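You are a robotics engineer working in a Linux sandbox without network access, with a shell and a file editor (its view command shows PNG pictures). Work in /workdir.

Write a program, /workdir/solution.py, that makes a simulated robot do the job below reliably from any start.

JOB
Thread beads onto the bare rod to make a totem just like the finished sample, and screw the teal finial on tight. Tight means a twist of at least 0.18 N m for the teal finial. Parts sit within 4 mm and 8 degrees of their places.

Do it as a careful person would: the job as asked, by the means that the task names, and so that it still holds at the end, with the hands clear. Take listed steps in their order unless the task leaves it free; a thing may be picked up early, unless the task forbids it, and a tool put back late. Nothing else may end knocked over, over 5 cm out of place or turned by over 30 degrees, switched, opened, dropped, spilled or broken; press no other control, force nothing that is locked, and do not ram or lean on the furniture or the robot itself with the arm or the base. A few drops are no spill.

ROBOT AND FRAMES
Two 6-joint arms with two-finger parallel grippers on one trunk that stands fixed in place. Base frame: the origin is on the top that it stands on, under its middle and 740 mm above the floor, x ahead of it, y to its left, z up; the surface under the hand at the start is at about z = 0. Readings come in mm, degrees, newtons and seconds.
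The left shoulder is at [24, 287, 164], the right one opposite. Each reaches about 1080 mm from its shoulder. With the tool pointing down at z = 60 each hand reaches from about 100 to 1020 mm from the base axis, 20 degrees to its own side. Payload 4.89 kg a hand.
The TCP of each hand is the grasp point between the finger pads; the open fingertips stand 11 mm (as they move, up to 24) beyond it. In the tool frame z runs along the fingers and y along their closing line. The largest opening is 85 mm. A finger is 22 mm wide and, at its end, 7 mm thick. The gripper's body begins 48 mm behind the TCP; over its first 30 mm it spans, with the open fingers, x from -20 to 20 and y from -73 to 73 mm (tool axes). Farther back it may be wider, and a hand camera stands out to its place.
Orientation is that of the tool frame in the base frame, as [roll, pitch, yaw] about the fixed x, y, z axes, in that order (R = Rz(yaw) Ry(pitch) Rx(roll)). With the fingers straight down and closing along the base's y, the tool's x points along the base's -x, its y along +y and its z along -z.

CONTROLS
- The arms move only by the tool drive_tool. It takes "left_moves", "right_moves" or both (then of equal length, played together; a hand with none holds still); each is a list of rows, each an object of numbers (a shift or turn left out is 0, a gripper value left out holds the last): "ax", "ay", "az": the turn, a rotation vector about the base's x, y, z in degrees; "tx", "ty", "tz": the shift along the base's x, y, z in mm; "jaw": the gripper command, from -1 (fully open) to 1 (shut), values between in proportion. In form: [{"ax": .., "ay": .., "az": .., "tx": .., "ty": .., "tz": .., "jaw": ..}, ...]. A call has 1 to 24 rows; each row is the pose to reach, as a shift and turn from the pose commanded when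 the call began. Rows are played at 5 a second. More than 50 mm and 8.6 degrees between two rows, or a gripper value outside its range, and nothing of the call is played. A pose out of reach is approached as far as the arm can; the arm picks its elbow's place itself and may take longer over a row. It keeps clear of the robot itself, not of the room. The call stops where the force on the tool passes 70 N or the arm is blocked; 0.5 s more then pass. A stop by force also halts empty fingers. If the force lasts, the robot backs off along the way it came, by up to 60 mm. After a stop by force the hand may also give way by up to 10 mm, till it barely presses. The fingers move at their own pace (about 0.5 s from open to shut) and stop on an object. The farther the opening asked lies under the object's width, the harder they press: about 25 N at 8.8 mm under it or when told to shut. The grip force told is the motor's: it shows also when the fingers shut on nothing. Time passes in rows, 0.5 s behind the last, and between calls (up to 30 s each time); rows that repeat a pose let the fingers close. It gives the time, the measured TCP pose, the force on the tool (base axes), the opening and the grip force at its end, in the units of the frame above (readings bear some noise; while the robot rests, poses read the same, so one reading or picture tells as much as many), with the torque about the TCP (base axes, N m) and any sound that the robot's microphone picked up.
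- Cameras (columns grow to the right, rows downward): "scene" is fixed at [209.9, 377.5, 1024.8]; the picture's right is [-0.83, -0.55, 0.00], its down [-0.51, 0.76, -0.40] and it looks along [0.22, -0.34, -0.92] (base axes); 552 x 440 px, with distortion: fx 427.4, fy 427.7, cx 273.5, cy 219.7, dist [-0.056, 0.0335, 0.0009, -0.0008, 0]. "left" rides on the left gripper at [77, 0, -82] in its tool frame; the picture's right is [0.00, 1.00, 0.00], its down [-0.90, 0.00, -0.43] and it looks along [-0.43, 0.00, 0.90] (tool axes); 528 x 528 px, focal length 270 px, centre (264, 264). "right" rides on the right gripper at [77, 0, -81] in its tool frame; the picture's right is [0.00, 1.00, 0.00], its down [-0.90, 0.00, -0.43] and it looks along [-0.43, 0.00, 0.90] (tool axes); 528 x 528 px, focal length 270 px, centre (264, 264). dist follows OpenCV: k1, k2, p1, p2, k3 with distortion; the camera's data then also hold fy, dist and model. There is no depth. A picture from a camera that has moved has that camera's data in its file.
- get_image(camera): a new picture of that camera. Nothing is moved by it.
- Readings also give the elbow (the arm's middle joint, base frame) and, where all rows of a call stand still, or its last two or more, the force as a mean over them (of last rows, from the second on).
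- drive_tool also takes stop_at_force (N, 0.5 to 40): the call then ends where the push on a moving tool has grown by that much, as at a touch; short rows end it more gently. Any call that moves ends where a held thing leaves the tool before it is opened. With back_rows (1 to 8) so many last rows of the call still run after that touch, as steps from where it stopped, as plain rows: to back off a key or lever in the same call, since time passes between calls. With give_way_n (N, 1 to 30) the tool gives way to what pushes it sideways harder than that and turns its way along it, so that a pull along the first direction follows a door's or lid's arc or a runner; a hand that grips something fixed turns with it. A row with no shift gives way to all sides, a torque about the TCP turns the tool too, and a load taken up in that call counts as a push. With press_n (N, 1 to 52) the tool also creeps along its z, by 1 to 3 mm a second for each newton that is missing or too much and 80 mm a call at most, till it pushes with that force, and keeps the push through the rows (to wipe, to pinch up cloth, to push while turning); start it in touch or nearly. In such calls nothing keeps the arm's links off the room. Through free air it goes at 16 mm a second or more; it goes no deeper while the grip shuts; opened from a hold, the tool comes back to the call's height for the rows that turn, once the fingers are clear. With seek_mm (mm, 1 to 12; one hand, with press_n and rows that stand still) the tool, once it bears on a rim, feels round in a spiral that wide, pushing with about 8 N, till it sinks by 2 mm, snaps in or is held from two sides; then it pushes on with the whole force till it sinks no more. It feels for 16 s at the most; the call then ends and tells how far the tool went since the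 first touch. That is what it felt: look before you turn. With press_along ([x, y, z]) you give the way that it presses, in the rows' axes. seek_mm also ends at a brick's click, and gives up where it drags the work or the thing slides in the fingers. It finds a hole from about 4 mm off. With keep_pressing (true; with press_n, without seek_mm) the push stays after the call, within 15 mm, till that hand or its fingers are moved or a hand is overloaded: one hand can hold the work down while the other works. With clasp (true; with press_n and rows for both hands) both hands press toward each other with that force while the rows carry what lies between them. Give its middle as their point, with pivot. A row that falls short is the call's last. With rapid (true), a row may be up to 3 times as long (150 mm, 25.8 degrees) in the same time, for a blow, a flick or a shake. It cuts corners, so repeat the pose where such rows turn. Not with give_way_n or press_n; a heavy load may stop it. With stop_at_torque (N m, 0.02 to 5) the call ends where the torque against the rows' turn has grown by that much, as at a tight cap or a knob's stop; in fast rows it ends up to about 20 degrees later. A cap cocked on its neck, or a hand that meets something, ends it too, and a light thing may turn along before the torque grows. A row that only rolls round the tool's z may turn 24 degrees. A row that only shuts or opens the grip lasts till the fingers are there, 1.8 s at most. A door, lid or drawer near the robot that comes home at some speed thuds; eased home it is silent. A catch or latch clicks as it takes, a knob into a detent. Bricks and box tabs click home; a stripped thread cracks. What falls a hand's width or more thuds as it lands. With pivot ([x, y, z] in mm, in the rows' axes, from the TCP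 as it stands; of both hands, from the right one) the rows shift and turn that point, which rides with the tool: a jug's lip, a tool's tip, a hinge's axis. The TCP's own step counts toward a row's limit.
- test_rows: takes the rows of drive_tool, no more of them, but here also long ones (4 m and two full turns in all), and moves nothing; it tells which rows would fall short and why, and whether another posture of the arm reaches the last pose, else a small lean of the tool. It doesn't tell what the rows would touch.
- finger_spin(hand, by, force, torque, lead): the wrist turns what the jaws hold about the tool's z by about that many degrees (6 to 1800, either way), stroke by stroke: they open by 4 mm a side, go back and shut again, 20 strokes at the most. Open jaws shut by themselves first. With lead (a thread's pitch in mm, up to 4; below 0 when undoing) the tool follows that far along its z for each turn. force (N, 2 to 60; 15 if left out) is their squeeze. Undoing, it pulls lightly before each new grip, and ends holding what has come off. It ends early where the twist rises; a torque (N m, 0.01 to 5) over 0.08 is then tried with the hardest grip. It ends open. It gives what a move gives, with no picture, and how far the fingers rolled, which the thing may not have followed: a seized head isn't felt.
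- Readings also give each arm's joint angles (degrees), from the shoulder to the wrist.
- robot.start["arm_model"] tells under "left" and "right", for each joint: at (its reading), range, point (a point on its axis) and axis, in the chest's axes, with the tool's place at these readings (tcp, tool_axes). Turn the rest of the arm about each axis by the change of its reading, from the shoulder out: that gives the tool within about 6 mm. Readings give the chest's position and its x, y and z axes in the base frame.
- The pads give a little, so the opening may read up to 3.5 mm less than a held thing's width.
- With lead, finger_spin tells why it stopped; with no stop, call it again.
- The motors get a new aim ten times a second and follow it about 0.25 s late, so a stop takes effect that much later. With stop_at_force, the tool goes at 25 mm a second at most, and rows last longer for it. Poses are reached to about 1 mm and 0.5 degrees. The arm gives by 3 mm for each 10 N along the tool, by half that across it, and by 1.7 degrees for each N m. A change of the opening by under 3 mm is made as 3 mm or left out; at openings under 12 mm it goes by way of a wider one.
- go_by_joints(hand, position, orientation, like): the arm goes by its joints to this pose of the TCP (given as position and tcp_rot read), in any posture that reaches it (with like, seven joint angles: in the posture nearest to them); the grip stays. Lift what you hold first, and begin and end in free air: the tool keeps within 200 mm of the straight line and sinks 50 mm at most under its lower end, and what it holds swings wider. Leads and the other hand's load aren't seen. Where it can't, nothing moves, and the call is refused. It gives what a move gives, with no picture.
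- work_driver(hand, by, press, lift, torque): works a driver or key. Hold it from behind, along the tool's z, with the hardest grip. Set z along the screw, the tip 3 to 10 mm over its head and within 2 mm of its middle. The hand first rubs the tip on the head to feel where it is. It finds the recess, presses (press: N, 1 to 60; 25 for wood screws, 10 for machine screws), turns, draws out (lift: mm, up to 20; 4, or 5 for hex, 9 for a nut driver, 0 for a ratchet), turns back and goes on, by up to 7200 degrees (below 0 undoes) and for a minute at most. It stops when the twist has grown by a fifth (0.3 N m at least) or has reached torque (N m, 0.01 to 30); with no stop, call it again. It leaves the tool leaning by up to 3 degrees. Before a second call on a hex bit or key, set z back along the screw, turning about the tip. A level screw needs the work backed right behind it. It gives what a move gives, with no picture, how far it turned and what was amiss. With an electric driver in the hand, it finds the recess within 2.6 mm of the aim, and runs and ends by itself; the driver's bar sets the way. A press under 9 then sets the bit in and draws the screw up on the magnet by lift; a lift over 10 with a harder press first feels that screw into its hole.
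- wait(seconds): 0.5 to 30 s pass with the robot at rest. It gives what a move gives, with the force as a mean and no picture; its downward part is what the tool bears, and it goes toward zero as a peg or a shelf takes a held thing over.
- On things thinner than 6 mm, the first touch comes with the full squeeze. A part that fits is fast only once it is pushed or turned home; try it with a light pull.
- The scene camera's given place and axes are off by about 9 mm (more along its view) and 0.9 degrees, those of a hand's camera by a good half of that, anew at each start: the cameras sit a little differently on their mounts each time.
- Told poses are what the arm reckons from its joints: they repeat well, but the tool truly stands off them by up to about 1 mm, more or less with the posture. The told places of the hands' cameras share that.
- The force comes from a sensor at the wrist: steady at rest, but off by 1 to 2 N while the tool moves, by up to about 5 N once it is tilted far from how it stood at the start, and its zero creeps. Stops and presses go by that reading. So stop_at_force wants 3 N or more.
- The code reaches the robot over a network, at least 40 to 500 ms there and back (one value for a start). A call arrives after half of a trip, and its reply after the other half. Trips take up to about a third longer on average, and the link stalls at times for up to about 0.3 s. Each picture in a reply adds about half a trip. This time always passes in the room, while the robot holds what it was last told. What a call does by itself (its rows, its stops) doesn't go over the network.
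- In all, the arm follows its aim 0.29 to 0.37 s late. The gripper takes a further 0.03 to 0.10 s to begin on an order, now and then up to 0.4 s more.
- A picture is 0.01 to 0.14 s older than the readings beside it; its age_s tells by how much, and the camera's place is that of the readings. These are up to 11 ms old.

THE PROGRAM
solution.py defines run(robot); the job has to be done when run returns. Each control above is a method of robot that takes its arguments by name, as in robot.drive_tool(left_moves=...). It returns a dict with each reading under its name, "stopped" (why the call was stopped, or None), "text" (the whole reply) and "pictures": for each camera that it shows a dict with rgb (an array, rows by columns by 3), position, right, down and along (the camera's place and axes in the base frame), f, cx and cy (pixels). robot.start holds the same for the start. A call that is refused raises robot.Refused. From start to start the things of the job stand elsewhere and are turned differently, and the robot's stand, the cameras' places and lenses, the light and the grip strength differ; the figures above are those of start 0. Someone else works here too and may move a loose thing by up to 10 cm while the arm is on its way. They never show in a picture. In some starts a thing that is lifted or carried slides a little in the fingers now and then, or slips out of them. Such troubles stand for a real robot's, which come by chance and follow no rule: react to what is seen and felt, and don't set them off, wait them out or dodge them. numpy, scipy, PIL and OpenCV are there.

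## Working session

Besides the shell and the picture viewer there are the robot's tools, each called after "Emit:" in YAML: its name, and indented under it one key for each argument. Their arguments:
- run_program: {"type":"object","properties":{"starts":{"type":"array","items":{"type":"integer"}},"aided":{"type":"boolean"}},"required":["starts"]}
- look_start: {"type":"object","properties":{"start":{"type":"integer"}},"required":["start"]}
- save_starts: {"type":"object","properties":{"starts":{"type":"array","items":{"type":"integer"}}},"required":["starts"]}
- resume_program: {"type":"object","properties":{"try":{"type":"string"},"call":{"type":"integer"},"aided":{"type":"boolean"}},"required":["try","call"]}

Start 0 reads:
time_s: 0.0
left_position: [577.2, 141.3, 303.8]
left_tcp_rot: [180.0, 0.0, 180.0]
left_ft_force: [0.0, 0.0, 0.0]
left_wrist_torque: [0.0, 0.0, 0.0]
left_finger_gap: 85.3
left_grasp_force: 0.1
left_joint angles: [15.1, 11.1, 0.0, 84.1, 95.1, 90.0, 15.1]
left_elbow: [137.0, 392.0, 580.9]
right_position: [501.8, -250.6, 339.8]
right_tcp_rot: [-180.0, 0.0, 180.0]
right_ft_force: [0.0, 0.0, 0.0]
right_wrist_torque: [0.0, 0.0, 0.0]
right_finger_gap: 85.3
right_grasp_force: 0.0
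right_joint angles: [4.5, -5.1, 0.0, 96.0, 90.8, 90.0, 4.5]
right_elbow: [21.8, -416.1, 587.0]
chest position: [0.1, -0.0, 163.9]
chest axes: [[1.0, 0.0, 0.0], [0.0, 1.0, 0.0], [0.0, 0.0, 1.0]]
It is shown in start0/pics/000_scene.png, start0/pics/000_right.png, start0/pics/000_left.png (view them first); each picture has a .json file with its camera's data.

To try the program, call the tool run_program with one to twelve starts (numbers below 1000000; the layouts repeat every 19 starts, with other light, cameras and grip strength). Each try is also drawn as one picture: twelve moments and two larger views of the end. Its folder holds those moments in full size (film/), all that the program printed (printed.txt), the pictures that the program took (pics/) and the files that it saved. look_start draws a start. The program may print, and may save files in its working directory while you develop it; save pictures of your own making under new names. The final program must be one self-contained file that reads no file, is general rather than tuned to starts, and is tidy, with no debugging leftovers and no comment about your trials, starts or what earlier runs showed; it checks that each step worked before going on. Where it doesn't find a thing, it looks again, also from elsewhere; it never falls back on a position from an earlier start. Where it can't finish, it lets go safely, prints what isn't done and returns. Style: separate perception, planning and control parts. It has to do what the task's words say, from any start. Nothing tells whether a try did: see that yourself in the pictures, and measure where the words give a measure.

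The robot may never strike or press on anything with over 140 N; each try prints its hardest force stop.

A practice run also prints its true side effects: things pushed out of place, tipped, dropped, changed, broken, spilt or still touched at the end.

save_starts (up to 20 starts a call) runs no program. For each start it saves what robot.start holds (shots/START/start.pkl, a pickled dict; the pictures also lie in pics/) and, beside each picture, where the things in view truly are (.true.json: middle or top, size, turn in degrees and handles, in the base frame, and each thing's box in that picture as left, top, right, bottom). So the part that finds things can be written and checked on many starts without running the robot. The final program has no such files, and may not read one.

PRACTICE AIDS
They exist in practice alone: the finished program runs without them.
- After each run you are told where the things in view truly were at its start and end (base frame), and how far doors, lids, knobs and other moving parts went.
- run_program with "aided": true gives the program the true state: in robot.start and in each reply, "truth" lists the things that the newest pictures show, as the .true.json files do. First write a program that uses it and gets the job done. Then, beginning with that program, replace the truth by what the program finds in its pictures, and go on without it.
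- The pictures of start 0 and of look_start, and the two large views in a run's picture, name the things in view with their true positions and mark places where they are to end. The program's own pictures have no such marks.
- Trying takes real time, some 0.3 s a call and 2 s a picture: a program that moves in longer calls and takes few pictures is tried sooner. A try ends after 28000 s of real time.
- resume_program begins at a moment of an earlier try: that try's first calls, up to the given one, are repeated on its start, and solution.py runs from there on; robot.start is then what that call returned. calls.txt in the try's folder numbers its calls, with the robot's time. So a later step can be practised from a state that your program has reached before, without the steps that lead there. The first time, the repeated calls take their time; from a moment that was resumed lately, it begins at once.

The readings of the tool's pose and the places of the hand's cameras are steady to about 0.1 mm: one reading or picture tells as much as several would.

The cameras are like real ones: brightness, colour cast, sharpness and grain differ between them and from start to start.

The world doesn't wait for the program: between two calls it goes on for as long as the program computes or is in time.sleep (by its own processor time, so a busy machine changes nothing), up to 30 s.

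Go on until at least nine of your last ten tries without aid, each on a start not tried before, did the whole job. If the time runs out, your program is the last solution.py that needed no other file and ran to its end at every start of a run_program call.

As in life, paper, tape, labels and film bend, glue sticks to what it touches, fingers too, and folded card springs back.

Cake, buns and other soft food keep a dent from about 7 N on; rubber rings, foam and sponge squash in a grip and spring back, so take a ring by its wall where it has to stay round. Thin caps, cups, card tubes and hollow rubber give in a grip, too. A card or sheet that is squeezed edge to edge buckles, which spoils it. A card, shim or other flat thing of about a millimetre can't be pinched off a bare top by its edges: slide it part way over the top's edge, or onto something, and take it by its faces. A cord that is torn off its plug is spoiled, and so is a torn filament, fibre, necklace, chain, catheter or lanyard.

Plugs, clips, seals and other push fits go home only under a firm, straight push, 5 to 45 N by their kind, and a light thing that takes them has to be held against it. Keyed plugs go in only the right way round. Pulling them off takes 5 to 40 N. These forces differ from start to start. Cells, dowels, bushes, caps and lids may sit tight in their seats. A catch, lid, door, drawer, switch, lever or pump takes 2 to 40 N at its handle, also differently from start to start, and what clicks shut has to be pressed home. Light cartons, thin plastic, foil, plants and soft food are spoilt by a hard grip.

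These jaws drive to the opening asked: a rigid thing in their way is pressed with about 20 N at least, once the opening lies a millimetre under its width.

```bash
cd /workdir; ls -laR . | head -50; cat start0/pics/*.json; nproc; python3 -c "import cv2, scipy, numpy; print(cv2.__version__, scipy.__version__, numpy.__version__)"
```

```text
.:
total 16
drwxr-xr-x  4 agent agent 4096 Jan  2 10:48 .
drwxr-xr-x 22 root  root  4096 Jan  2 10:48 ..
drwxr-xr-x  2 agent agent 4096 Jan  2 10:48 pics
drwxr-xr-x  3 agent agent 4096 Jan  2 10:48 start0

./pics:
total 8
drwxr-xr-x 2 agent agent 4096 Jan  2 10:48 .
drwxr-xr-x 4 agent agent 4096 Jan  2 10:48 ..

./start0:
total 12
drwxr-xr-x 3 agent agent 4096 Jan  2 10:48 .
drwxr-xr-x 4 agent agent 4096 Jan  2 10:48 ..
drwxr-xr-x 2 agent agent 4096 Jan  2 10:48 pics

./start0/pics:
total 1100
drwxr-xr-x 2 agent agent   4096 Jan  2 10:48 .
drwxr-xr-x 3 agent agent   4096 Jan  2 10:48 ..
-rw-r--r-- 1 agent agent    188 Jan  1  1970 000_left.json
-rw-r--r-- 1 agent agent 356455 Jan  1  1970 000_left.png
-rw-r--r-- 1 agent agent    193 Jan  1  1970 000_right.json
-rw-r--r-- 1 agent agent 365612 Jan  1  1970 000_right.png
-rw-r--r-- 1 agent agent    272 Jan  1  1970 000_scene.json
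-rw-r--r-- 1 agent agent 372909 Jan  1  1970 000_scene.png
{"position": [499.8, 141.0, 386.2], "right": [0.0, 1.0, 0.001], "down": [0.9028, -0.0005, 0.4302], "along": [0.4302, 0.0009, -0.9028], "f": 270.5, "cx": 264.0, "cy": 264.0, "age_s": 0.017}{"position": [424.5, -252.0, 419.8], "right": [0.0002, 1.0, 0.0011], "down": [0.9022, -0.0007, 0.4314], "along": [0.4314, 0.0009, -0.9022], "f": 270.5, "cx": 264.0, "cy": 264.0, "age_s": 0.017}{"position": [209.9, 377.5, 1024.8], "right": [-0.8339, -0.5519, 0.0], "down": [-0.505, 0.763, -0.4035], "along": [0.2227, -0.3365, -0.915], "f": 427.4, "cx": 273.5, "cy": 219.7, "fy": 427.7, "dist": [-0.056, 0.0335, 0.0009, -0.0008, 0], "model": "radial", "age_s": 0.039}2
4.12.0 1.16.1 2.3.5
```

View /workdir/start0/pics/000_scene.png

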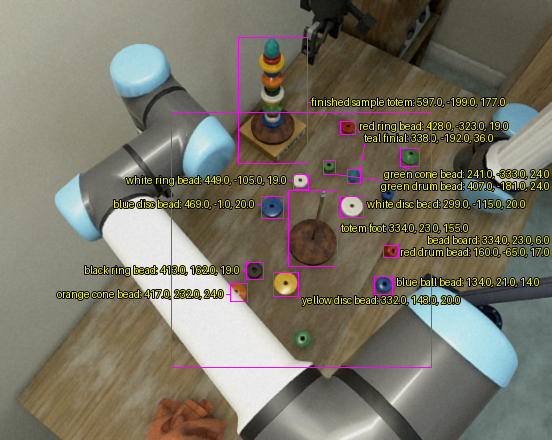

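View /workdir/start0/pics/000_right.png

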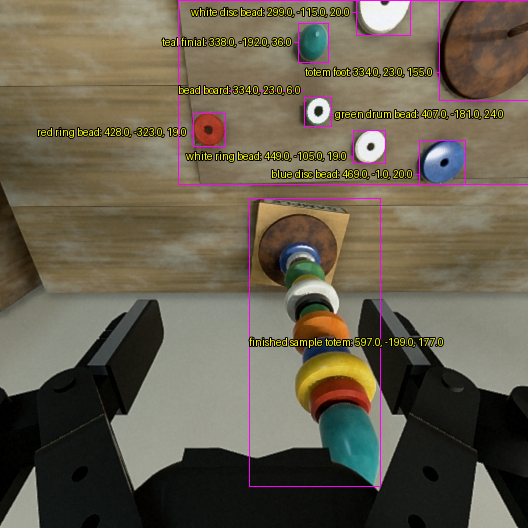

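View /workdir/start0/pics/000_left.png

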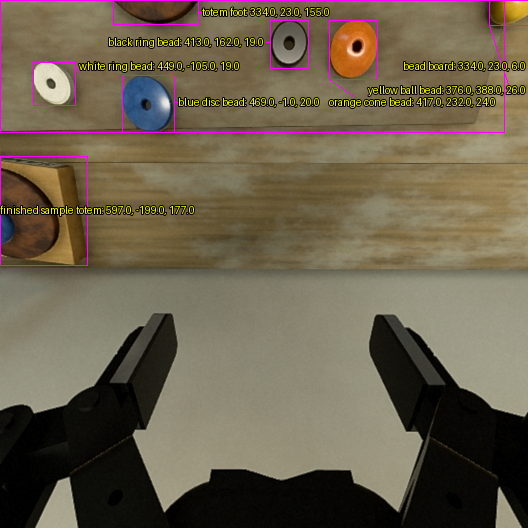

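Emit:
save_starts:
  starts: [0,1,2,3,4,5,6,7,8,9,10,11,12,13,14,15,16,17,18]

```text
shots/0: start.pkl, pics/000_scene.true.json, pics/000_right.true.json, pics/000_left.true.json
shots/1: start.pkl, pics/000_scene.true.json, pics/000_right.true.json, pics/000_left.true.json
shots/2: start.pkl, pics/000_scene.true.json, pics/000_right.true.json, pics/000_left.true.json
shots/3: start.pkl, pics/000_scene.true.json, pics/000_right.true.json, pics/000_left.true.json
shots/4: start.pkl, pics/000_scene.true.json, pics/000_right.true.json, pics/000_left.true.json
shots/5: start.pkl, pics/000_scene.true.json, pics/000_right.true.json, pics/000_left.true.json
shots/6: start.pkl, pics/000_scene.true.json, pics/000_right.true.json, pics/000_left.true.json
shots/7: start.pkl, pics/000_scene.true.json, pics/000_right.true.json, pics/000_left.true.json
shots/8: start.pkl, pics/000_scene.true.json, pics/000_right.true.json, pics/000_left.true.json
shots/9: start.pkl, pics/000_scene.true.json, pics/000_right.true.json, pics/000_left.true.json
shots/10: start.pkl, pics/000_scene.true.json, pics/000_right.true.json, pics/000_left.true.json
shots/11: start.pkl, pics/000_scene.true.json, pics/000_right.true.json, pics/000_left.true.json
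shots/12: start.pkl, pics/000_scene.true.json, pics/000_right.true.json, pics/000_left.true.json
shots/13: start.pkl, pics/000_scene.true.json, pics/000_right.true.json, pics/000_left.true.json
shots/14: start.pkl, pics/000_scene.true.json, pics/000_right.true.json, pics/000_left.true.json
shots/15: start.pkl, pics/000_scene.true.json, pics/000_right.true.json, pics/000_left.true.json
shots/16: start.pkl, pics/000_scene.true.json, pics/000_right.true.json, pics/000_left.true.json
shots/17: start.pkl, pics/000_scene.true.json, pics/000_right.true.json, pics/000_left.true.json
shots/18: start.pkl, pics/000_scene.true.json, pics/000_right.true.json, pics/000_left.true.json
```

```bash
cd /workdir; ls shots/0 shots/0/pics; cat shots/0/pics/000_scene.true.json; echo; python3 -c "
import pickle
d=pickle.load(open('shots/0/start.pkl','rb'))
for k,v in d.items():
    if k=='pictures':
        for c,p in v.items(): print(c,{a:(b if a!='rgb' else b.shape) for a,b in p.items()})
    else: print(k,v)
"
```

```text
shots/0:
pics
start.pkl

shots/0/pics:
000_left.json
000_left.png
000_left.true.json
000_right.json
000_right.png
000_right.true.json
000_scene.json
000_scene.png
000_scene.true.json
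{"time_s": 0.0, "things": [{"name": "totem foot", "centre": [334.0, 23.0, 155.0], "size": [120.0, 120.0, 286.0], "yaw": -89.0, "tilt": 0, "foot_top_z": [12.0, 298.0], "box": [288, 190, 337, 266]}, {"name": "blue disc bead", "centre": [469.0, -1.0, 20.0], "size": [57.0, 54.0, 15.0], "yaw": 29.0, "tilt": 0, "foot_top_z": [12.0, 27.0], "box": [261, 196, 283, 218]}, {"name": "white ring bead", "centre": [449.0, -105.0, 19.0], "size": [40.0, 38.0, 14.0], "yaw": -53.0, "tilt": 0, "foot_top_z": [12.0, 26.0], "box": [293, 174, 308, 189]}, {"name": "red drum bead", "centre": [160.0, -65.0, 17.0], "size": [31.0, 29.0, 24.0], "yaw": -24.0, "tilt": 32, "foot_top_z": [-3.0, 37.0], "box": [383, 245, 398, 257]}, {"name": "green cone bead", "centre": [241.0, -333.0, 24.0], "size": [50.0, 48.0, 24.0], "yaw": -90.0, "tilt": 0, "foot_top_z": [12.0, 36.0], "box": [400, 148, 419, 166]}, {"name": "yellow ball bead", "centre": [376.0, 388.0, 26.0], "size": [40.0, 38.0, 28.0], "yaw": 41.0, "tilt": 0, "foot_top_z": [12.0, 40.0]}, {"name": "white disc bead", "centre": [299.0, -115.0, 20.0], "size": [57.0, 54.0, 15.0], "yaw": 75.0, "tilt": 0, "foot_top_z": [12.0, 27.0], "box": [340, 196, 363, 217]}, {"name": "black ring bead", "centre": [413.0, 162.0, 19.0], "size": [40.0, 38.0, 14.0], "yaw": 96.0, "tilt": 0, "foot_top_z": [12.0, 26.0], "box": [246, 262, 263, 279]}, {"name": "green drum bead", "centre": [407.0, -181.0, 24.0], "size": [31.0, 29.0, 24.0], "yaw": 48.0, "tilt": 0, "foot_top_z": [12.0, 36.0], "box": [323, 160, 335, 174]}, {"name": "orange cone bead", "centre": [417.0, 232.0, 24.0], "size": [50.0, 48.0, 24.0], "yaw": -11.0, "tilt": 0, "foot_top_z": [12.0, 36.0], "box": [230, 283, 247, 301]}, {"name": "blue ball bead", "centre": [134.0, 21.0, 14.0], "size": [40.0, 38.0, 28.0], "yaw": 5.0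, "tilt": 0, "foot_top_z": [0.0, 28.0], "box": [374, 276, 392, 294]}, {"name": "yellow disc bead", "centre": [332.0, 148.0, 20.0], "size": [57.0, 54.0, 15.0], "yaw": -89.0, "tilt": 0, "foot_top_z": [12.0, 27.0], "box": [273, 272, 298, 296]}, {"name": "red ring bead", "centre": [428.0, -323.0, 19.0], "size": [40.0, 38.0, 14.0], "yaw": -160.0, "tilt": 0, "foot_top_z": [12.0, 26.0], "box": [340, 121, 355, 134]}, {"name": "teal finial", "centre": [338.0, -192.0, 36.0], "size": [33.0, 33.0, 47.0], "yaw": 91.0, "tilt": 0, "foot_top_z": [12.0, 59.0], "box": [347, 169, 360, 183]}, {"name": "finished sample totem", "centre": [597.0, -199.0, 177.0], "size": [135.0, 135.0, 353.0], "yaw": -98.0, "tilt": 0, "foot_top_z": [0.0, 353.0], "box": [238, 37, 307, 163]}, {"name": "bead board", "centre": [334.0, 23.0, 6.0], "size": [740.0, 320.0, 12.0], "yaw": -89.0, "tilt": 0, "foot_top_z": [0.0, 12.0], "box": [171, 112, 431, 367]}]}
stopped None
text time_s: 0.0
left_position: [577.2, 141.3, 303.8]
left_tcp_rot: [180.0, 0.0, 180.0]
left_ft_force: [0.0, 0.0, 0.0]
left_wrist_torque: [0.0, 0.0, 0.0]
left_finger_gap: 85.3
left_grasp_force: 0.1
left_joint angles: [15.1, 11.1, 0.0, 84.1, 95.1, 90.0, 15.1]
left_elbow: [137.0, 392.0, 580.9]
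right_position: [501.8, -250.6, 339.8]
right_tcp_rot: [-180.0, 0.0, 180.0]
right_ft_force: [0.0, 0.0, 0.0]
right_wrist_torque: [0.0, 0.0, 0.0]
right_finger_gap: 85.3
right_grasp_force: 0.0
right_joint angles: [4.5, -5.1, 0.0, 96.0, 90.8, 90.0, 4.5]
right_elbow: [21.8, -416.1, 587.0]
chest position: [0.1, -0.0, 163.9]
chest axes: [[1.0, 0.0, 0.0], [0.0, 1.0, 0.0], [0.0, 0.0, 1.0]]
time_s 0.0
left_position [577.2, 141.3, 303.8]
left_tcp_rot [180.0, 0.0, 180.0]
left_ft_force [0.0, 0.0, 0.0]
left_wrist_torque [0.0, 0.0, 0.0]
left_finger_gap 85.3
left_grasp_force 0.1
left_joint angles [15.1, 11.1, 0.0, 84.1, 95.1, 90.0, 15.1]
left_elbow [137.0, 392.0, 580.9]
right_position [501.8, -250.6, 339.8]
right_tcp_rot [-180.0, 0.0, 180.0]
right_ft_force [0.0, 0.0, 0.0]
right_wrist_torque [0.0, 0.0, 0.0]
right_finger_gap 85.3
right_grasp_force 0.0
right_joint angles [4.5, -5.1, 0.0, 96.0, 90.8, 90.0, 4.5]
right_elbow [21.8, -416.1, 587.0]
chest position [0.1, -0.0, 163.9]
chest axes [[1.0, 0.0, 0.0], [0.0, 1.0, 0.0], [0.0, 0.0, 1.0]]
scene {'position': array([ 209.9,  377.5, 1024.8]), 'right': array([-0.8339, -0.5519,  0.    ]), 'down': array([-0.505 ,  0.763 , -0.4035]), 'along': array([ 0.2227, -0.3365, -0.915 ]), 'f': 427.4, 'cx': 273.5, 'cy': 219.7, 'fy': 427.7, 'dist': array([-0.056 ,  0.0335,  0.0009, -0.0008,  0.    ]), 'model': 'radial', 'age_s': 0.039, 'rgb': (440, 552, 3)}
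right {'position': array([ 424.5, -252. ,  419.8]), 'right': array([2.0e-04, 1.0e+00, 1.1e-03]), 'down': array([ 9.022e-01, -7.000e-04,  4.314e-01]), 'along': array([ 4.314e-01,  9.000e-04, -9.022e-01]), 'f': 270.5, 'cx': 264.0, 'cy': 264.0, 'age_s': 0.017, 'rgb': (528, 528, 3)}
left {'position': array([499.8, 141. , 386.2]), 'right': array([0.   , 1.   , 0.001]), 'down': array([ 9.028e-01, -5.000e-04,  4.302e-01]), 'along': array([ 4.302e-01,  9.000e-04, -9.028e-01]), 'f': 270.5, 'cx': 264.0, 'cy': 264.0, 'age_s': 0.017, 'rgb': (528, 528, 3)}
arm_model {'left': {'at': [15.13, 11.08, 0.0, 84.06, 95.1, 89.99, 15.13], 'range': [[-170.0, 170.0], [-95.0, 112.0], [0.0, 0.0], [2.0, 164.0], [-66.0, 273.0], [-170.0, 170.0], [-175.0, 175.0]], 'point': [[60.0, 420.0, 0.0], [24.0, 286.8, 0.0], [24.0, 286.8, 0.0], [137.0, 391.9, 417.1], [513.9, 290.0, 382.0], [480.8, 167.4, 382.0], [577.2, 141.4, 282.0]], 'axis': [[0.0, 0.0, -1.0], [0.261, 0.9653, 0.0], [0.0, 0.0, 0.0], [0.261, 0.9653, 0.0], [-0.261, -0.9653, 0.0], [0.9653, -0.261, -0.0006], [0.0006, -0.0001, 1.0]], 'slides': [False, False, False, False, False, False, False], 'tcp': [577.2, 141.4, 139.9], 'tool_axes': [[-1.0, -0.0001, 0.0006], [-0.0001, 1.0, 0.0001], [-0.0006, 0.0001, -1.0]]}, 'right': {'at': [4.52, -5.13, 0.0, 95.95, 90.85, 90.01, 4.52], 'range': [[-170.0, 170.0], [-95.0, 112.0], [0.0, 0.0], [2.0, 164.0], [-66.0, 273.0], [-170.0, 170.0], [-175.0, 175.0]], 'point': [[60.0, -420.0, 0.0], [49.1, -282.4, 0.0], [49.1, -282.4, 0.0], [21.6, -416.0, 423.3], [412.3, -385.1, 417.7], [402.3, -258.5, 417.7], [502.0, -250.7, 317.8]], 'axis': [[0.0, 0.0, 1.0], [-0.0787, 0.9969, 0.0], [0.0, 0.0, 0.0], [-0.0787, 0.9969, 0.0], [0.0787, -0.9969, 0.0], [-0.9969, -0.0787, -0.0005], [0.0005, -0.0001, -1.0]], 'slides': [False, False, False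, False, False, False, False], 'tcp': [502.1, -250.7, 175.7], 'tool_axes': [[-1.0, 0.0001, -0.0005], [0.0001, 1.0, -0.0001], [0.0005, -0.0001, -1.0]]}}
```

```bash
cd /workdir; python3 -c "
import json,pickle,glob
for s in range(19):
    T={}
    for c in ['scene','left','right']:
        for t in json.load(open(f'shots/{s}/pics/000_{c}.true.json'))['things']:
            T[t['name']]=t
    d=pickle.load(open(f'shots/{s}/start.pkl','rb'))
    print('==',s,d['left_position'],d['right_position'],d['chest position'],d['pictures']['scene']['position'], d['pictures']['scene']['f'],d['pictures']['left']['f'])
    for n,t in sorted(T.items()):
        print('   ',n,t['centre'],t['size'],t['yaw'],t['tilt'],t['foot_top_z'])
" > all.txt; head -130 all.txt; grep == all.txt
```

```text
== 0 [577.2, 141.3, 303.8] [501.8, -250.6, 339.8] [0.1, -0.0, 163.9] [ 209.9  377.5 1024.8] 427.4 270.5
    bead board [334.0, 23.0, 6.0] [740.0, 320.0, 12.0] -89.0 0 [0.0, 12.0]
    black ring bead [413.0, 162.0, 19.0] [40.0, 38.0, 14.0] 96.0 0 [12.0, 26.0]
    blue ball bead [134.0, 21.0, 14.0] [40.0, 38.0, 28.0] 5.0 0 [0.0, 28.0]
    blue disc bead [469.0, -1.0, 20.0] [57.0, 54.0, 15.0] 29.0 0 [12.0, 27.0]
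    finished sample totem [597.0, -199.0, 177.0] [135.0, 135.0, 353.0] -98.0 0 [0.0, 353.0]
    green cone bead [241.0, -333.0, 24.0] [50.0, 48.0, 24.0] -90.0 0 [12.0, 36.0]
    green drum bead [407.0, -181.0, 24.0] [31.0, 29.0, 24.0] 48.0 0 [12.0, 36.0]
    orange cone bead [417.0, 232.0, 24.0] [50.0, 48.0, 24.0] -11.0 0 [12.0, 36.0]
    red drum bead [160.0, -65.0, 17.0] [31.0, 29.0, 24.0] -24.0 32 [-3.0, 37.0]
    red ring bead [428.0, -323.0, 19.0] [40.0, 38.0, 14.0] -160.0 0 [12.0, 26.0]
    teal finial [338.0, -192.0, 36.0] [33.0, 33.0, 47.0] 91.0 0 [12.0, 59.0]
    totem foot [334.0, 23.0, 155.0] [120.0, 120.0, 286.0] -89.0 0 [12.0, 298.0]
    white disc bead [299.0, -115.0, 20.0] [57.0, 54.0, 15.0] 75.0 0 [12.0, 27.0]
    white ring bead [449.0, -105.0, 19.0] [40.0, 38.0, 14.0] -53.0 0 [12.0, 26.0]
    yellow ball bead [376.0, 388.0, 26.0] [40.0, 38.0, 28.0] 41.0 0 [12.0, 40.0]
    yellow disc bead [332.0, 148.0, 20.0] [57.0, 54.0, 15.0] -89.0 0 [12.0, 27.0]
== 1 [515.1, 222.5, 327.7] [576.4, -264.4, 285.1] [-0.1, 0.1, 163.8] [ 320.2  516.5 1344.2] 555.6 270.5
    bead board [375.0, 25.0, 6.0] [740.0, 320.0, 12.0] -90.0 0 [0.0, 12.0]
    black ring bead [395.0, 120.0, 19.0] [40.0, 38.0, 14.0] 174.0 0 [12.0, 26.0]
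    blue ball bead [229.0, -15.0, 26.0] [40.0, 38.0, 28.0] -88.0 0 [12.0, 40.0]
    blue disc bead [473.0, 214.0, 20.0] [57.0, 54.0, 15.0] -170.0 0 [12.0, 27.0]
    finished sample totem [652.0, -147.0, 177.0] [135.0, 135.0, 353.0] -97.0 0 [0.0, 353.0]
    green cone bead [216.0, -196.0, 24.0] [50.0, 48.0, 24.0] 179.0 0 [12.0, 36.0]
    green drum bead [426.0, -180.0, 24.0] [31.0, 29.0, 24.0] -130.0 0 [12.0, 36.0]
    orange cone bead [341.0, 239.0, 24.0] [50.0, 48.0, 24.0] 58.0 0 [12.0, 36.0]
    red drum bead [187.0, 40.0, 12.0] [31.0, 29.0, 24.0] 45.0 0 [0.0, 24.0]
    red ring bead [331.0, -288.0, 19.0] [40.0, 38.0, 14.0] -15.0 0 [12.0, 26.0]
    teal finial [332.0, -178.0, 26.0] [33.0, 33.0, 47.0] -7.0 106 [1.0, 50.0]
    totem foot [352.0, 19.0, 155.0] [120.0, 120.0, 286.0] -1.0 0 [12.0, 298.0]
    white disc bead [509.0, -21.0, 20.0] [57.0, 54.0, 15.0] -69.0 0 [12.0, 27.0]
    white ring bead [384.0, -102.0, 19.0] [40.0, 38.0, 14.0] -122.0 0 [12.0, 26.0]
    yellow ball bead [370.0, 373.0, 26.0] [40.0, 38.0, 28.0] 12.0 0 [12.0, 40.0]
    yellow disc bead [494.0, 84.0, 20.0] [57.0, 54.0, 15.0] -173.0 0 [12.0, 27.0]
== 2 [591.8, 421.0, 350.2] [535.3, -167.9, 335.1] [0.1, -0.2, 163.9] [-63.5 858.5 370.9] 555.6 270.5
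    bead board [375.0, 75.0, 6.0] [740.0, 320.0, 12.0] -90.0 0 [0.0, 12.0]
    black ring bead [390.0, 178.0, 19.0] [40.0, 38.0, 14.0] 92.0 0 [12.0, 26.0]
    blue disc bead [475.0, 290.0, 20.0] [57.0, 54.0, 15.0] -90.0 0 [12.0, 27.0]
    finished sample totem [644.0, -21.0, 177.0] [135.0, 135.0, 353.0] -103.0 0 [0.0, 353.0]
    green drum bead [469.0, -117.0, 24.0] [31.0, 29.0, 24.0] 62.0 0 [12.0, 36.0]
    orange cone bead [379.0, 276.0, 24.0] [50.0, 48.0, 24.0] 8.0 0 [12.0, 36.0]
== 0 [577.2, 141.3, 303.8] [501.8, -250.6, 339.8] [0.1, -0.0, 163.9] [ 209.9  377.5 1024.8] 427.4 270.5
== 1 [515.1, 222.5, 327.7] [576.4, -264.4, 285.1] [-0.1, 0.1, 163.8] [ 320.2  516.5 1344.2] 555.6 270.5
== 2 [591.8, 421.0, 350.2] [535.3, -167.9, 335.1] [0.1, -0.2, 163.9] [-63.5 858.5 370.9] 555.6 270.5Traceback (most recent call last):
  File "<string>", line 11, in <module>
    print('   ',n,t['centre'],t['size'],t['yaw'],t['tilt'],t['foot_top_z'])
                              ~^^^^^^^^
KeyError: 'size'
```

```bash
cd /workdir; mkdir -p tmp; python3 -c "
import pickle,numpy as np,cv2
ims=[]
for s in range(19):
    d=pickle.load(open(f'shots/{s}/start.pkl','rb'))
    im=d['pictures']['scene']['rgb'][:,:,::-1].copy()
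    im=cv2.resize(im,(552,440))
    cv2.putText(im,str(s),(5,25),0,1,(0,0,255),2)
    ims.append(im)
ims.append(ims[0]*0)
cv2.imwrite('tmp/a.png',np.vstack([np.hstack(ims[i*3:i*3+3]) for i in range(3)]))
cv2.imwrite('tmp/b.png',np.vstack([np.hstack(ims[9+i*3:9+i*3+3]) for i in range(3)]))
"
```

```text
(no output)
```

View /workdir/tmp/a.png

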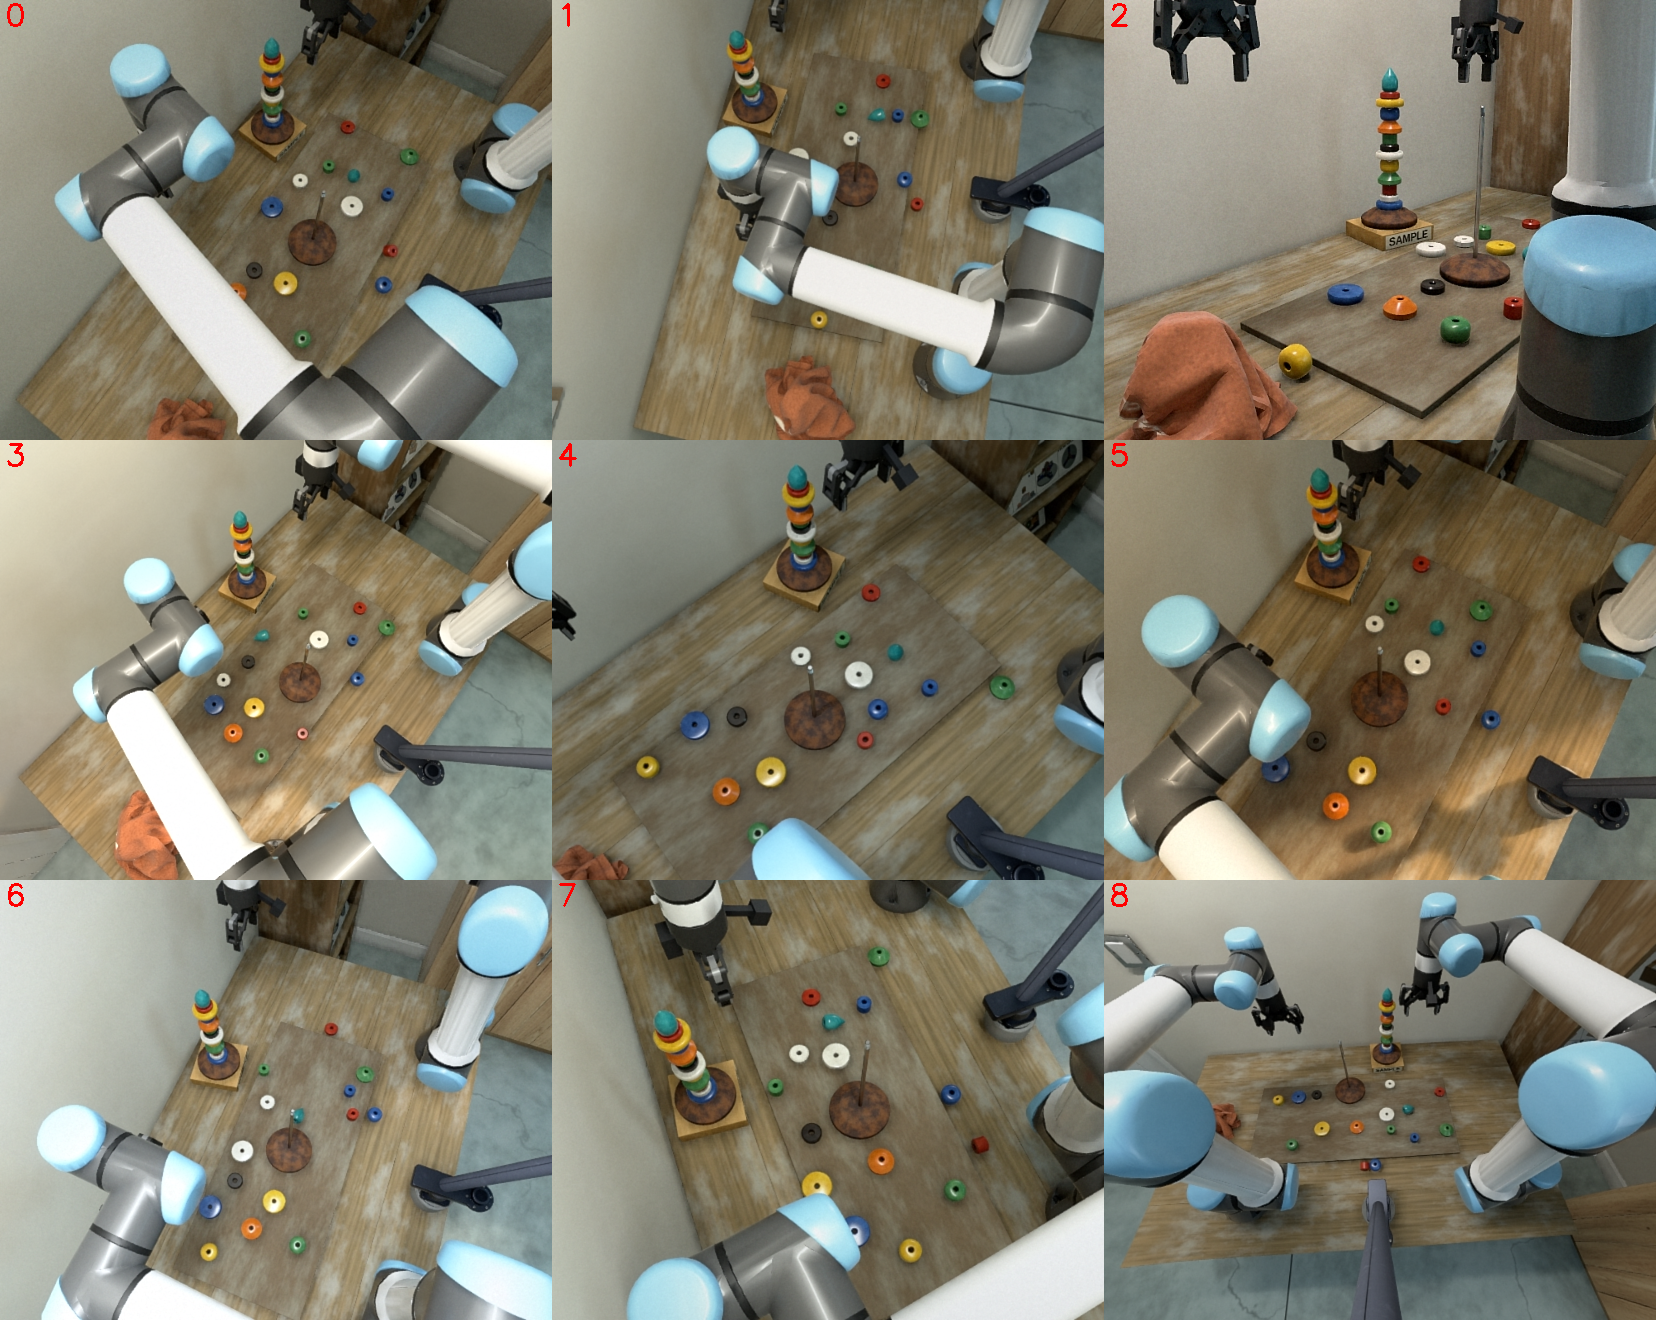

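View /workdir/tmp/b.png

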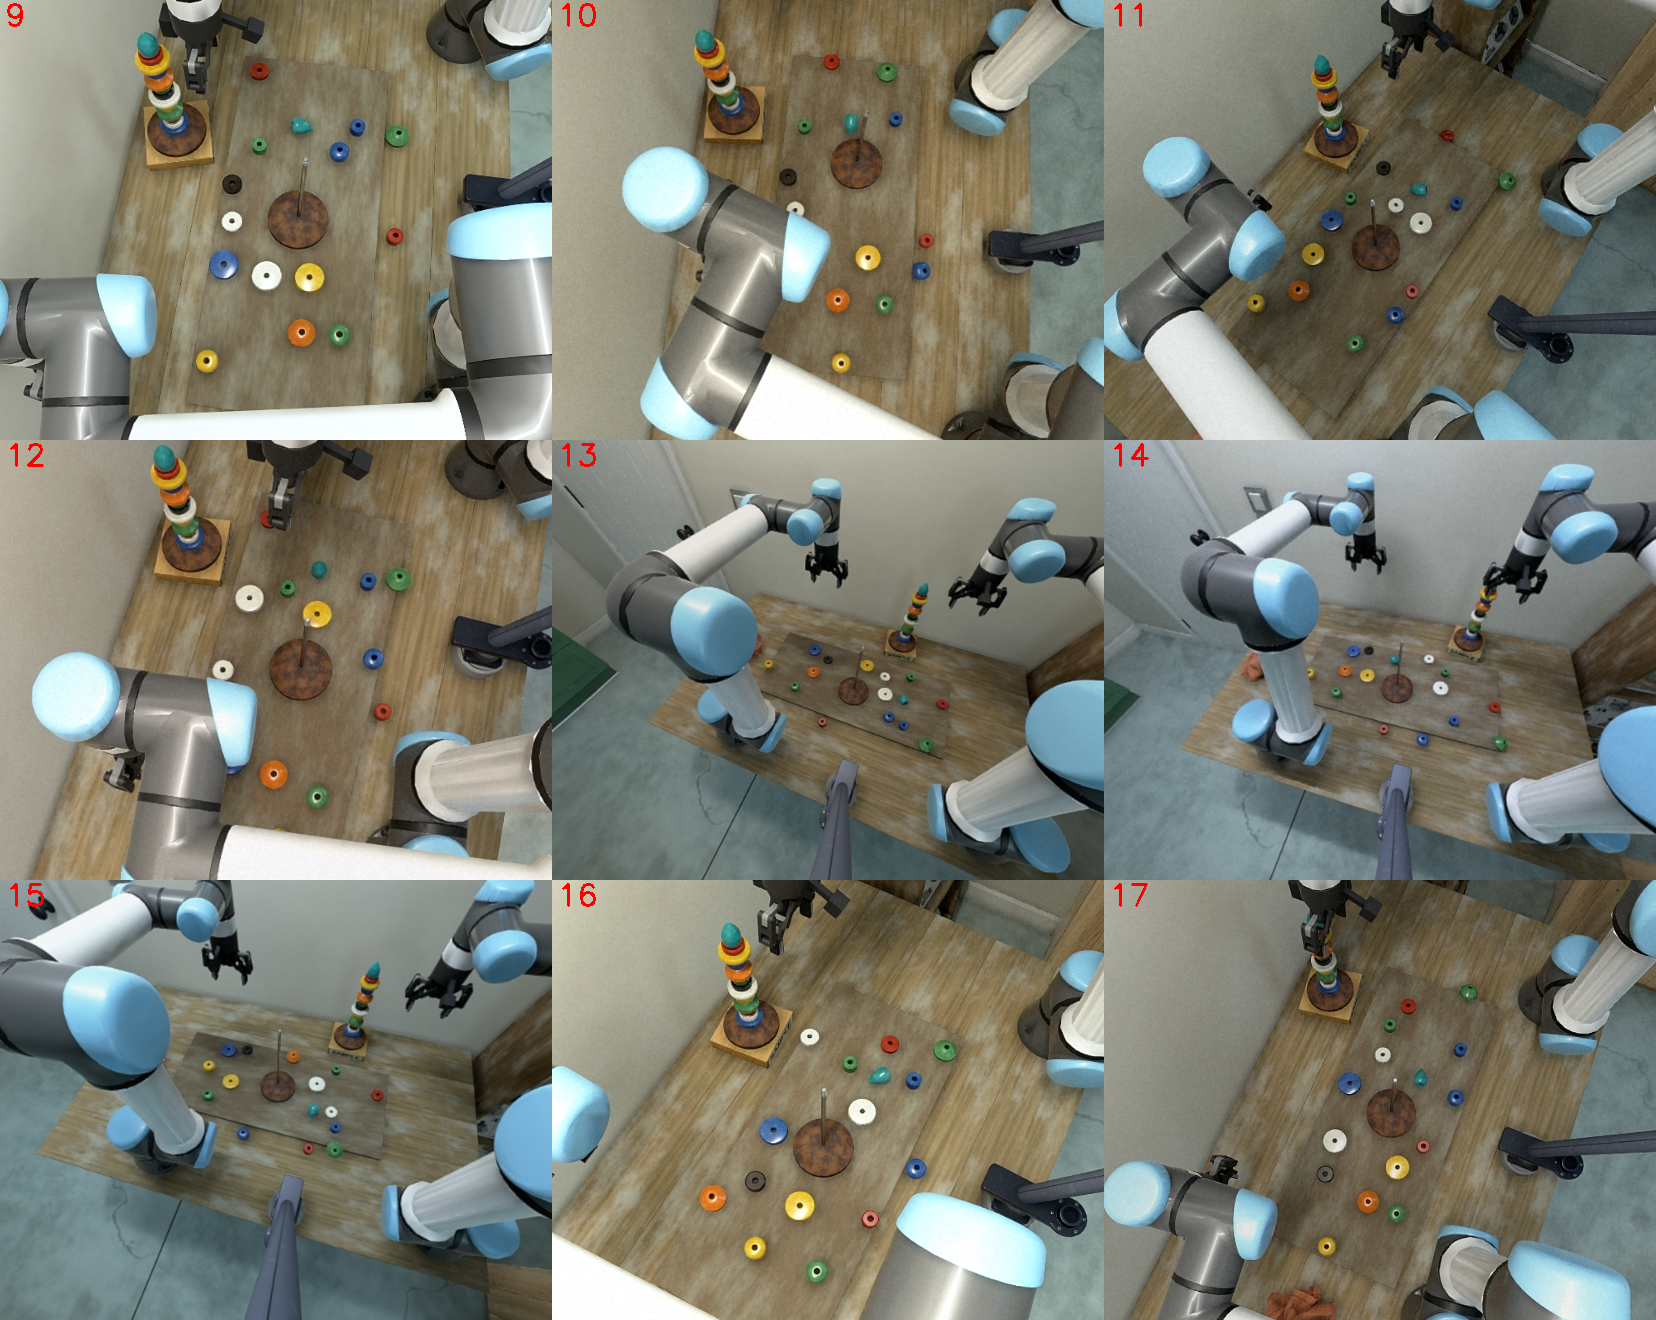

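```bash
cd /workdir; python3 -c "
import json,pickle,glob
for s in range(19):
    T={}
    for c in ['scene','left','right']:
        for t in json.load(open(f'shots/{s}/pics/000_{c}.true.json'))['things']:
            T[t['name']]=t
    d=pickle.load(open(f'shots/{s}/start.pkl','rb'))
    print('==',s,d['left_position'],d['right_position'],d['left_tcp_rot'],d['right_tcp_rot'],d['pictures']['scene']['position'], d['pictures']['scene']['f'],d['pictures']['left']['f'],d['pictures']['left']['rgb'].shape)
    for n,t in sorted(T.items()):
        if 'size' not in t: print('   ???',t); continue
        print('   ',n,t['centre'],t['size'],t['yaw'],t['tilt'],t['foot_top_z'])
" > all.txt; grep == all.txt; grep '???' all.txt | head -20; echo; for k in 'bead board' 'sample' 'totem foot' 'finial'; do grep "$k" all.txt; done
```

```text
== 0 [577.2, 141.3, 303.8] [501.8, -250.6, 339.8] [180.0, 0.0, 180.0] [-180.0, 0.0, 180.0] [ 209.9  377.5 1024.8] 427.4 270.5 (528, 528, 3)
== 1 [515.1, 222.5, 327.7] [576.4, -264.4, 285.1] [-180.0, 0.0, -180.0] [-180.0, 0.0, -180.0] [ 320.2  516.5 1344.2] 555.6 270.5 (528, 528, 3)
== 2 [591.8, 421.0, 350.2] [535.3, -167.9, 335.1] [-180.0, 0.0, -180.0] [180.0, 0.0, 180.0] [-63.5 858.5 370.9] 555.6 270.5 (528, 528, 3)
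== 3 [533.0, 174.9, 271.1] [543.8, -302.6, 310.1] [-180.0, 0.0, 180.0] [180.0, -0.1, -180.0] [ 181.5  294.6 1044.5] 379.8 270.5 (528, 528, 3)
== 4 [604.4, 361.5, 367.3] [532.7, -176.2, 344.9] [180.0, 0.0, 180.0] [-180.0, 0.0, -180.0] [ 132.1  253.3 1065.7] 542.9 270.5 (528, 528, 3)
== 5 [526.5, 192.7, 291.2] [563.9, -230.6, 298.9] [-180.0, 0.0, -180.0] [-180.0, 0.0, 180.0] [ 235.   271.3 1052.8] 518.3 270.5 (528, 528, 3)
== 6 [574.5, 262.0, 321.9] [629.5, -352.1, 322.2] [180.0, 0.0, 180.0] [180.0, 0.0, 180.0] [ 296.1  317.3 1060. ] 407.6 270.5 (528, 528, 3)
== 7 [683.9, 363.7, 285.0] [554.2, -85.8, 353.0] [-180.0, 0.0, 179.9] [180.0, 0.0, 180.0] [ 572.6  426.7 1023.8] 555.3 270.5 (528, 528, 3)
== 8 [528.8, 274.6, 268.9] [534.2, -172.3, 314.4] [-179.9, 0.0, 179.9] [-180.0, 0.0, -180.0] [-86.5  -3.2 837. ] 242.7 270.5 (528, 528, 3)
== 9 [655.9, 386.5, 290.7] [555.4, -82.5, 281.2] [-180.0, 0.1, 180.0] [179.9, 0.0, 179.9] [ 376.   424.  1042.3] 549.5 270.5 (528, 528, 3)
== 10 [554.5, 85.1, 371.6] [533.7, -459.1, 302.9] [-180.0, 0.0, -179.9] [180.0, 0.1, 180.0] [ 397.1  192.5 1057. ] 475.5 270.5 (528, 528, 3)
== 11 [514.0, 224.8, 299.4] [496.7, -262.3, 335.4] [-180.0, 0.0, -180.0] [180.0, -0.1, 179.8] [ 160.5  295.5 1028. ] 426.0 270.5 (528, 528, 3)
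== 12 [491.5, 342.2, 293.5] [387.8, -22.8, 373.1] [-180.0, 0.0, -180.0] [-180.0, 0.0, -180.0] [ 301.3  389.9 1046.8] 555.6 270.5 (528, 528, 3)
== 13 [556.2, 268.8, 328.5] [594.0, -199.9, 333.6] [180.0, 0.1, -180.0] [-180.0, 0.0, -179.9] [-85.9  28.4 843. ] 233.2 270.5 (528, 528, 3)
== 14 [665.8, 274.8, 284.9] [530.8, -181.0, 367.4] [179.9, 0.1, 179.9] [-180.0, 0.0, -180.0] [-84.6  21.9 842.1] 243.8 270.5 (528, 528, 3)
== 15 [561.6, 332.6, 270.1] [556.9, -239.2, 298.3] [179.9, 0.0, -179.9] [-180.0, 0.0, -180.0] [-91.9  18.1 834.2] 275.7 270.5 (528, 528, 3)
== 16 [622.2, 334.1, 339.9] [545.5, -131.6, 338.7] [180.0, 0.0, -180.0] [180.0, 0.0, 180.0] [ 218.1  363.3 1029. ] 525.8 270.5 (528, 528, 3)
== 17 [534.5, 338.8, 263.7] [533.8, -173.3, 367.2] [-180.0, 0.0, -180.0] [-180.0, -0.1, 180.0] [ 262.1  244.4 1084.5] 440.9 270.5 (528, 528, 3)
== 18 [567.2, 181.3, 342.7] [533.7, -173.9, 364.0] [180.0, 0.0, 180.0] [180.0, 0.0, -180.0] [-93.    6.6 831.5] 252.1 270.5 (528, 528, 3)
   ??? {'name': 'orange t-shirt', 'centre': [359.0, 621.0, 35.0], 'corners': [[242.0, 651.0, 4.0], [372.0, 508.0, 11.0], [470.0, 565.0, 1.0], [371.0, 712.0, 7.0]], 'top_z': 131.0, 'own_corners': [[279.0, 626.0, 2.0], [356.0, 645.0, 2.0], [376.0, 521.0, 1.0], [299.0, 693.0, 3.0]], 'lies_open': 0.18, 'neck': [452.0, 569.0, 2.0]}
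   ??? {'name': 'orange t-shirt', 'centre': [309.0, 571.0, 35.0], 'corners': [[192.0, 601.0, 4.0], [322.0, 458.0, 11.0], [420.0, 515.0, 1.0], [321.0, 662.0, 7.0]], 'top_z': 131.0, 'own_corners': [[229.0, 576.0, 2.0], [306.0, 595.0, 2.0], [326.0, 471.0, 1.0], [249.0, 643.0, 3.0]], 'lies_open': 0.18, 'neck': [402.0, 519.0, 2.0]}

    bead board [334.0, 23.0, 6.0] [740.0, 320.0, 12.0] -89.0 0 [0.0, 12.0]
    bead board [375.0, 25.0, 6.0] [740.0, 320.0, 12.0] -90.0 0 [0.0, 12.0]
    bead board [375.0, 75.0, 6.0] [740.0, 320.0, 12.0] -90.0 0 [0.0, 12.0]
    bead board [376.0, 19.0, 6.0] [740.0, 320.0, 12.0] -89.0 0 [0.0, 12.0]
    bead board [362.0, 25.0, 6.0] [740.0, 320.0, 12.0] -89.0 0 [0.0, 12.0]
    bead board [375.0, 75.0, 6.0] [740.0, 320.0, 12.0] -90.0 0 [0.0, 12.0]
    bead board [325.0, 75.0, 6.0] [740.0, 320.0, 12.0] -90.0 0 [0.0, 12.0]
    bead board [375.0, 75.0, 6.0] [740.0, 320.0, 12.0] -90.0 0 [0.0, 12.0]
    bead board [325.0, 25.0, 6.0] [740.0, 320.0, 12.0] -90.0 0 [0.0, 12.0]
    finished sample totem [597.0, -199.0, 177.0] [135.0, 135.0, 353.0] -98.0 0 [0.0, 353.0]
    finished sample totem [652.0, -147.0, 177.0] [135.0, 135.0, 353.0] -97.0 0 [0.0, 353.0]
    finished sample totem [644.0, -21.0, 177.0] [135.0, 135.0, 353.0] -103.0 0 [0.0, 353.0]
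    finished sample totem [647.0, -141.0, 177.0] [135.0, 135.0, 353.0] -80.0 0 [0.0, 353.0]
    finished sample totem [634.0, -122.0, 177.0] [135.0, 135.0, 353.0] -67.0 0 [0.0, 353.0]
    finished sample totem [643.0, -202.0, 177.0] [135.0, 135.0, 353.0] -81.0 0 [0.0, 353.0]
    finished sample totem [646.0, -143.0, 177.0] [135.0, 135.0, 353.0] -81.0 0 [0.0, 353.0]
    finished sample totem [647.0, -55.0, 177.0] [135.0, 135.0, 353.0] -96.0 0 [0.0, 353.0]
    finished sample totem [606.0, -70.0, 177.0] [135.0, 135.0, 353.0] -89.0 0 [0.0, 353.0]
    finished sample totem [643.0, -78.0, 177.0] [135.0, 135.0, 353.0] -75.0 0 [0.0, 353.0]
    finished sample totem [654.0, -271.0, 177.0] [135.0, 135.0, 353.0] -86.0 0 [0.0, 353.0]
    finished sample totem [641.0, -157.0, 177.0] [135.0, 135.0, 353.0] -80.0 0 [0.0, 353.0]
    finished sample totem [599.0, -67.0, 177.0] [135.0, 135.0, 353.0] -83.0 0 [0.0, 353.0]
    finished sample totem [647.0, -59.0, 177.0] [135.0, 135.0, 353.0] -85.0 0 [0.0, 353.0]
    finished sample totem [639.0, -163.0, 177.0] [135.0, 135.0, 353.0] -102.0 0 [0.0, 353.0]
    finished sample totem [642.0, -81.0, 177.0] [135.0, 135.0, 353.0] -91.0 0 [0.0, 353.0]
    finished sample totem [635.0, -82.0, 177.0] [135.0, 135.0, 353.0] -83.0 0 [0.0, 353.0]
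    finished sample totem [589.0, -210.0, 177.0] [135.0, 135.0, 353.0] -81.0 0 [0.0, 353.0]
    finished sample totem [579.0, -108.0, 177.0] [135.0, 135.0, 353.0] -91.0 0 [0.0, 353.0]
    totem foot [334.0, 23.0, 155.0] [120.0, 120.0, 286.0] -89.0 0 [12.0, 298.0]
    totem foot [352.0, 19.0, 155.0] [120.0, 120.0, 286.0] -1.0 0 [12.0, 298.0]
    totem foot [375.0, 75.0, 155.0] [120.0, 120.0, 286.0] -90.0 0 [12.0, 298.0]
    totem foot [321.0, 3.0, 155.0] [120.0, 120.0, 286.0] -8.0 0 [12.0, 298.0]
    totem foot [365.0, 74.0, 155.0] [120.0, 120.0, 286.0] -90.0 0 [12.0, 298.0]
    totem foot [394.0, 10.0, 155.0] [120.0, 120.0, 286.0] 86.0 0 [12.0, 298.0]
    totem foot [375.0, 25.0, 155.0] [120.0, 120.0, 286.0] -90.0 0 [12.0, 298.0]
    totem foot [375.0, 75.0, 155.0] [120.0, 120.0, 286.0] -90.0 0 [12.0, 298.0]
    totem foot [443.0, 87.0, 155.0] [120.0, 120.0, 286.0] -104.0 0 [12.0, 298.0]
    totem foot [375.0, 75.0, 155.0] [120.0, 120.0, 286.0] -90.0 0 [12.0, 298.0]
    totem foot [359.0, -174.0, 155.0] [120.0, 120.0, 286.0] 177.0 0 [12.0, 298.0]
    totem foot [375.0, 25.0, 155.0] [120.0, 120.0, 286.0] -90.0 0 [12.0, 298.0]
    totem foot [324.0, 122.0, 155.0] [120.0, 120.0, 286.0] -169.0 0 [12.0, 298.0]
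    totem foot [345.0, 70.0, 155.0] [120.0, 120.0, 286.0] -15.0 0 [12.0, 298.0]
    totem foot [353.0, 77.0, 155.0] [120.0, 120.0, 286.0] 175.0 0 [12.0, 298.0]
    totem foot [375.0, 125.0, 155.0] [120.0, 120.0, 286.0] -90.0 0 [12.0, 298.0]
    totem foot [367.0, 77.0, 155.0] [120.0, 120.0, 286.0] -88.0 0 [12.0, 298.0]
    totem foot [325.0, 25.0, 155.0] [120.0, 120.0, 286.0] -90.0 0 [12.0, 298.0]
    totem foot [262.0, 88.0, 155.0] [120.0, 120.0, 286.0] 172.0 0 [12.0, 298.0]
    teal finial [338.0, -192.0, 36.0] [33.0, 33.0, 47.0] 91.0 0 [12.0, 59.0]
    teal finial [332.0, -178.0, 26.0] [33.0, 33.0, 47.0] -7.0 106 [1.0, 50.0]
    teal finial [329.0, -51.0, 26.0] [33.0, 33.0, 47.0] -102.0 106 [1.0, 50.0]
    teal finial [498.0, -33.0, 26.0] [33.0, 33.0, 47.0] 26.0 106 [1.0, 50.0]
    teal finial [365.0, -141.0, 36.0] [33.0, 33.0, 47.0] 90.0 0 [12.0, 59.0]
    teal finial [368.0, -190.0, 36.0] [33.0, 33.0, 47.0] 91.0 0 [12.0, 59.0]
    teal finial [383.0, -75.0, 26.0] [33.0, 33.0, 47.0] -98.0 106 [4.0, 48.0]
    teal finial [349.0, -124.0, 26.0] [33.0, 33.0, 47.0] -158.0 106 [1.0, 50.0]
    teal finial [341.0, -135.0, 26.0] [33.0, 33.0, 47.0] -73.0 106 [4.0, 48.0]
    teal finial [389.0, -126.0, 26.0] [33.0, 33.0, 47.0] -178.0 106 [4.0, 48.0]
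    teal finial [380.0, -266.0, 26.0] [33.0, 33.0, 47.0] 63.0 106 [1.0, 50.0]
    teal finial [378.0, -164.0, 26.0] [33.0, 33.0, 47.0] -4.0 106 [1.0, 50.0]
    teal finial [339.0, -85.0, 36.0] [33.0, 33.0, 47.0] 90.0 0 [12.0, 59.0]
    teal finial [380.0, -118.0, 26.0] [33.0, 33.0, 47.0] 3.0 106 [1.0, 50.0]
    teal finial [473.0, 107.0, 26.0] [33.0, 33.0, 47.0] -39.0 106 [1.0, 50.0]
    teal finial [310.0, -8.0, 26.0] [33.0, 33.0, 47.0] 167.0 106 [4.0, 48.0]
    teal finial [342.0, -111.0, 26.0] [33.0, 33.0, 47.0] 52.0 106 [4.0, 48.0]
    teal finial [292.0, -86.0, 26.0] [33.0, 33.0, 47.0] -107.0 106 [1.0, 50.0]
    teal finial [356.0, -149.0, 26.0] [33.0, 33.0, 47.0] -81.0 106 [4.0, 48.0]
```

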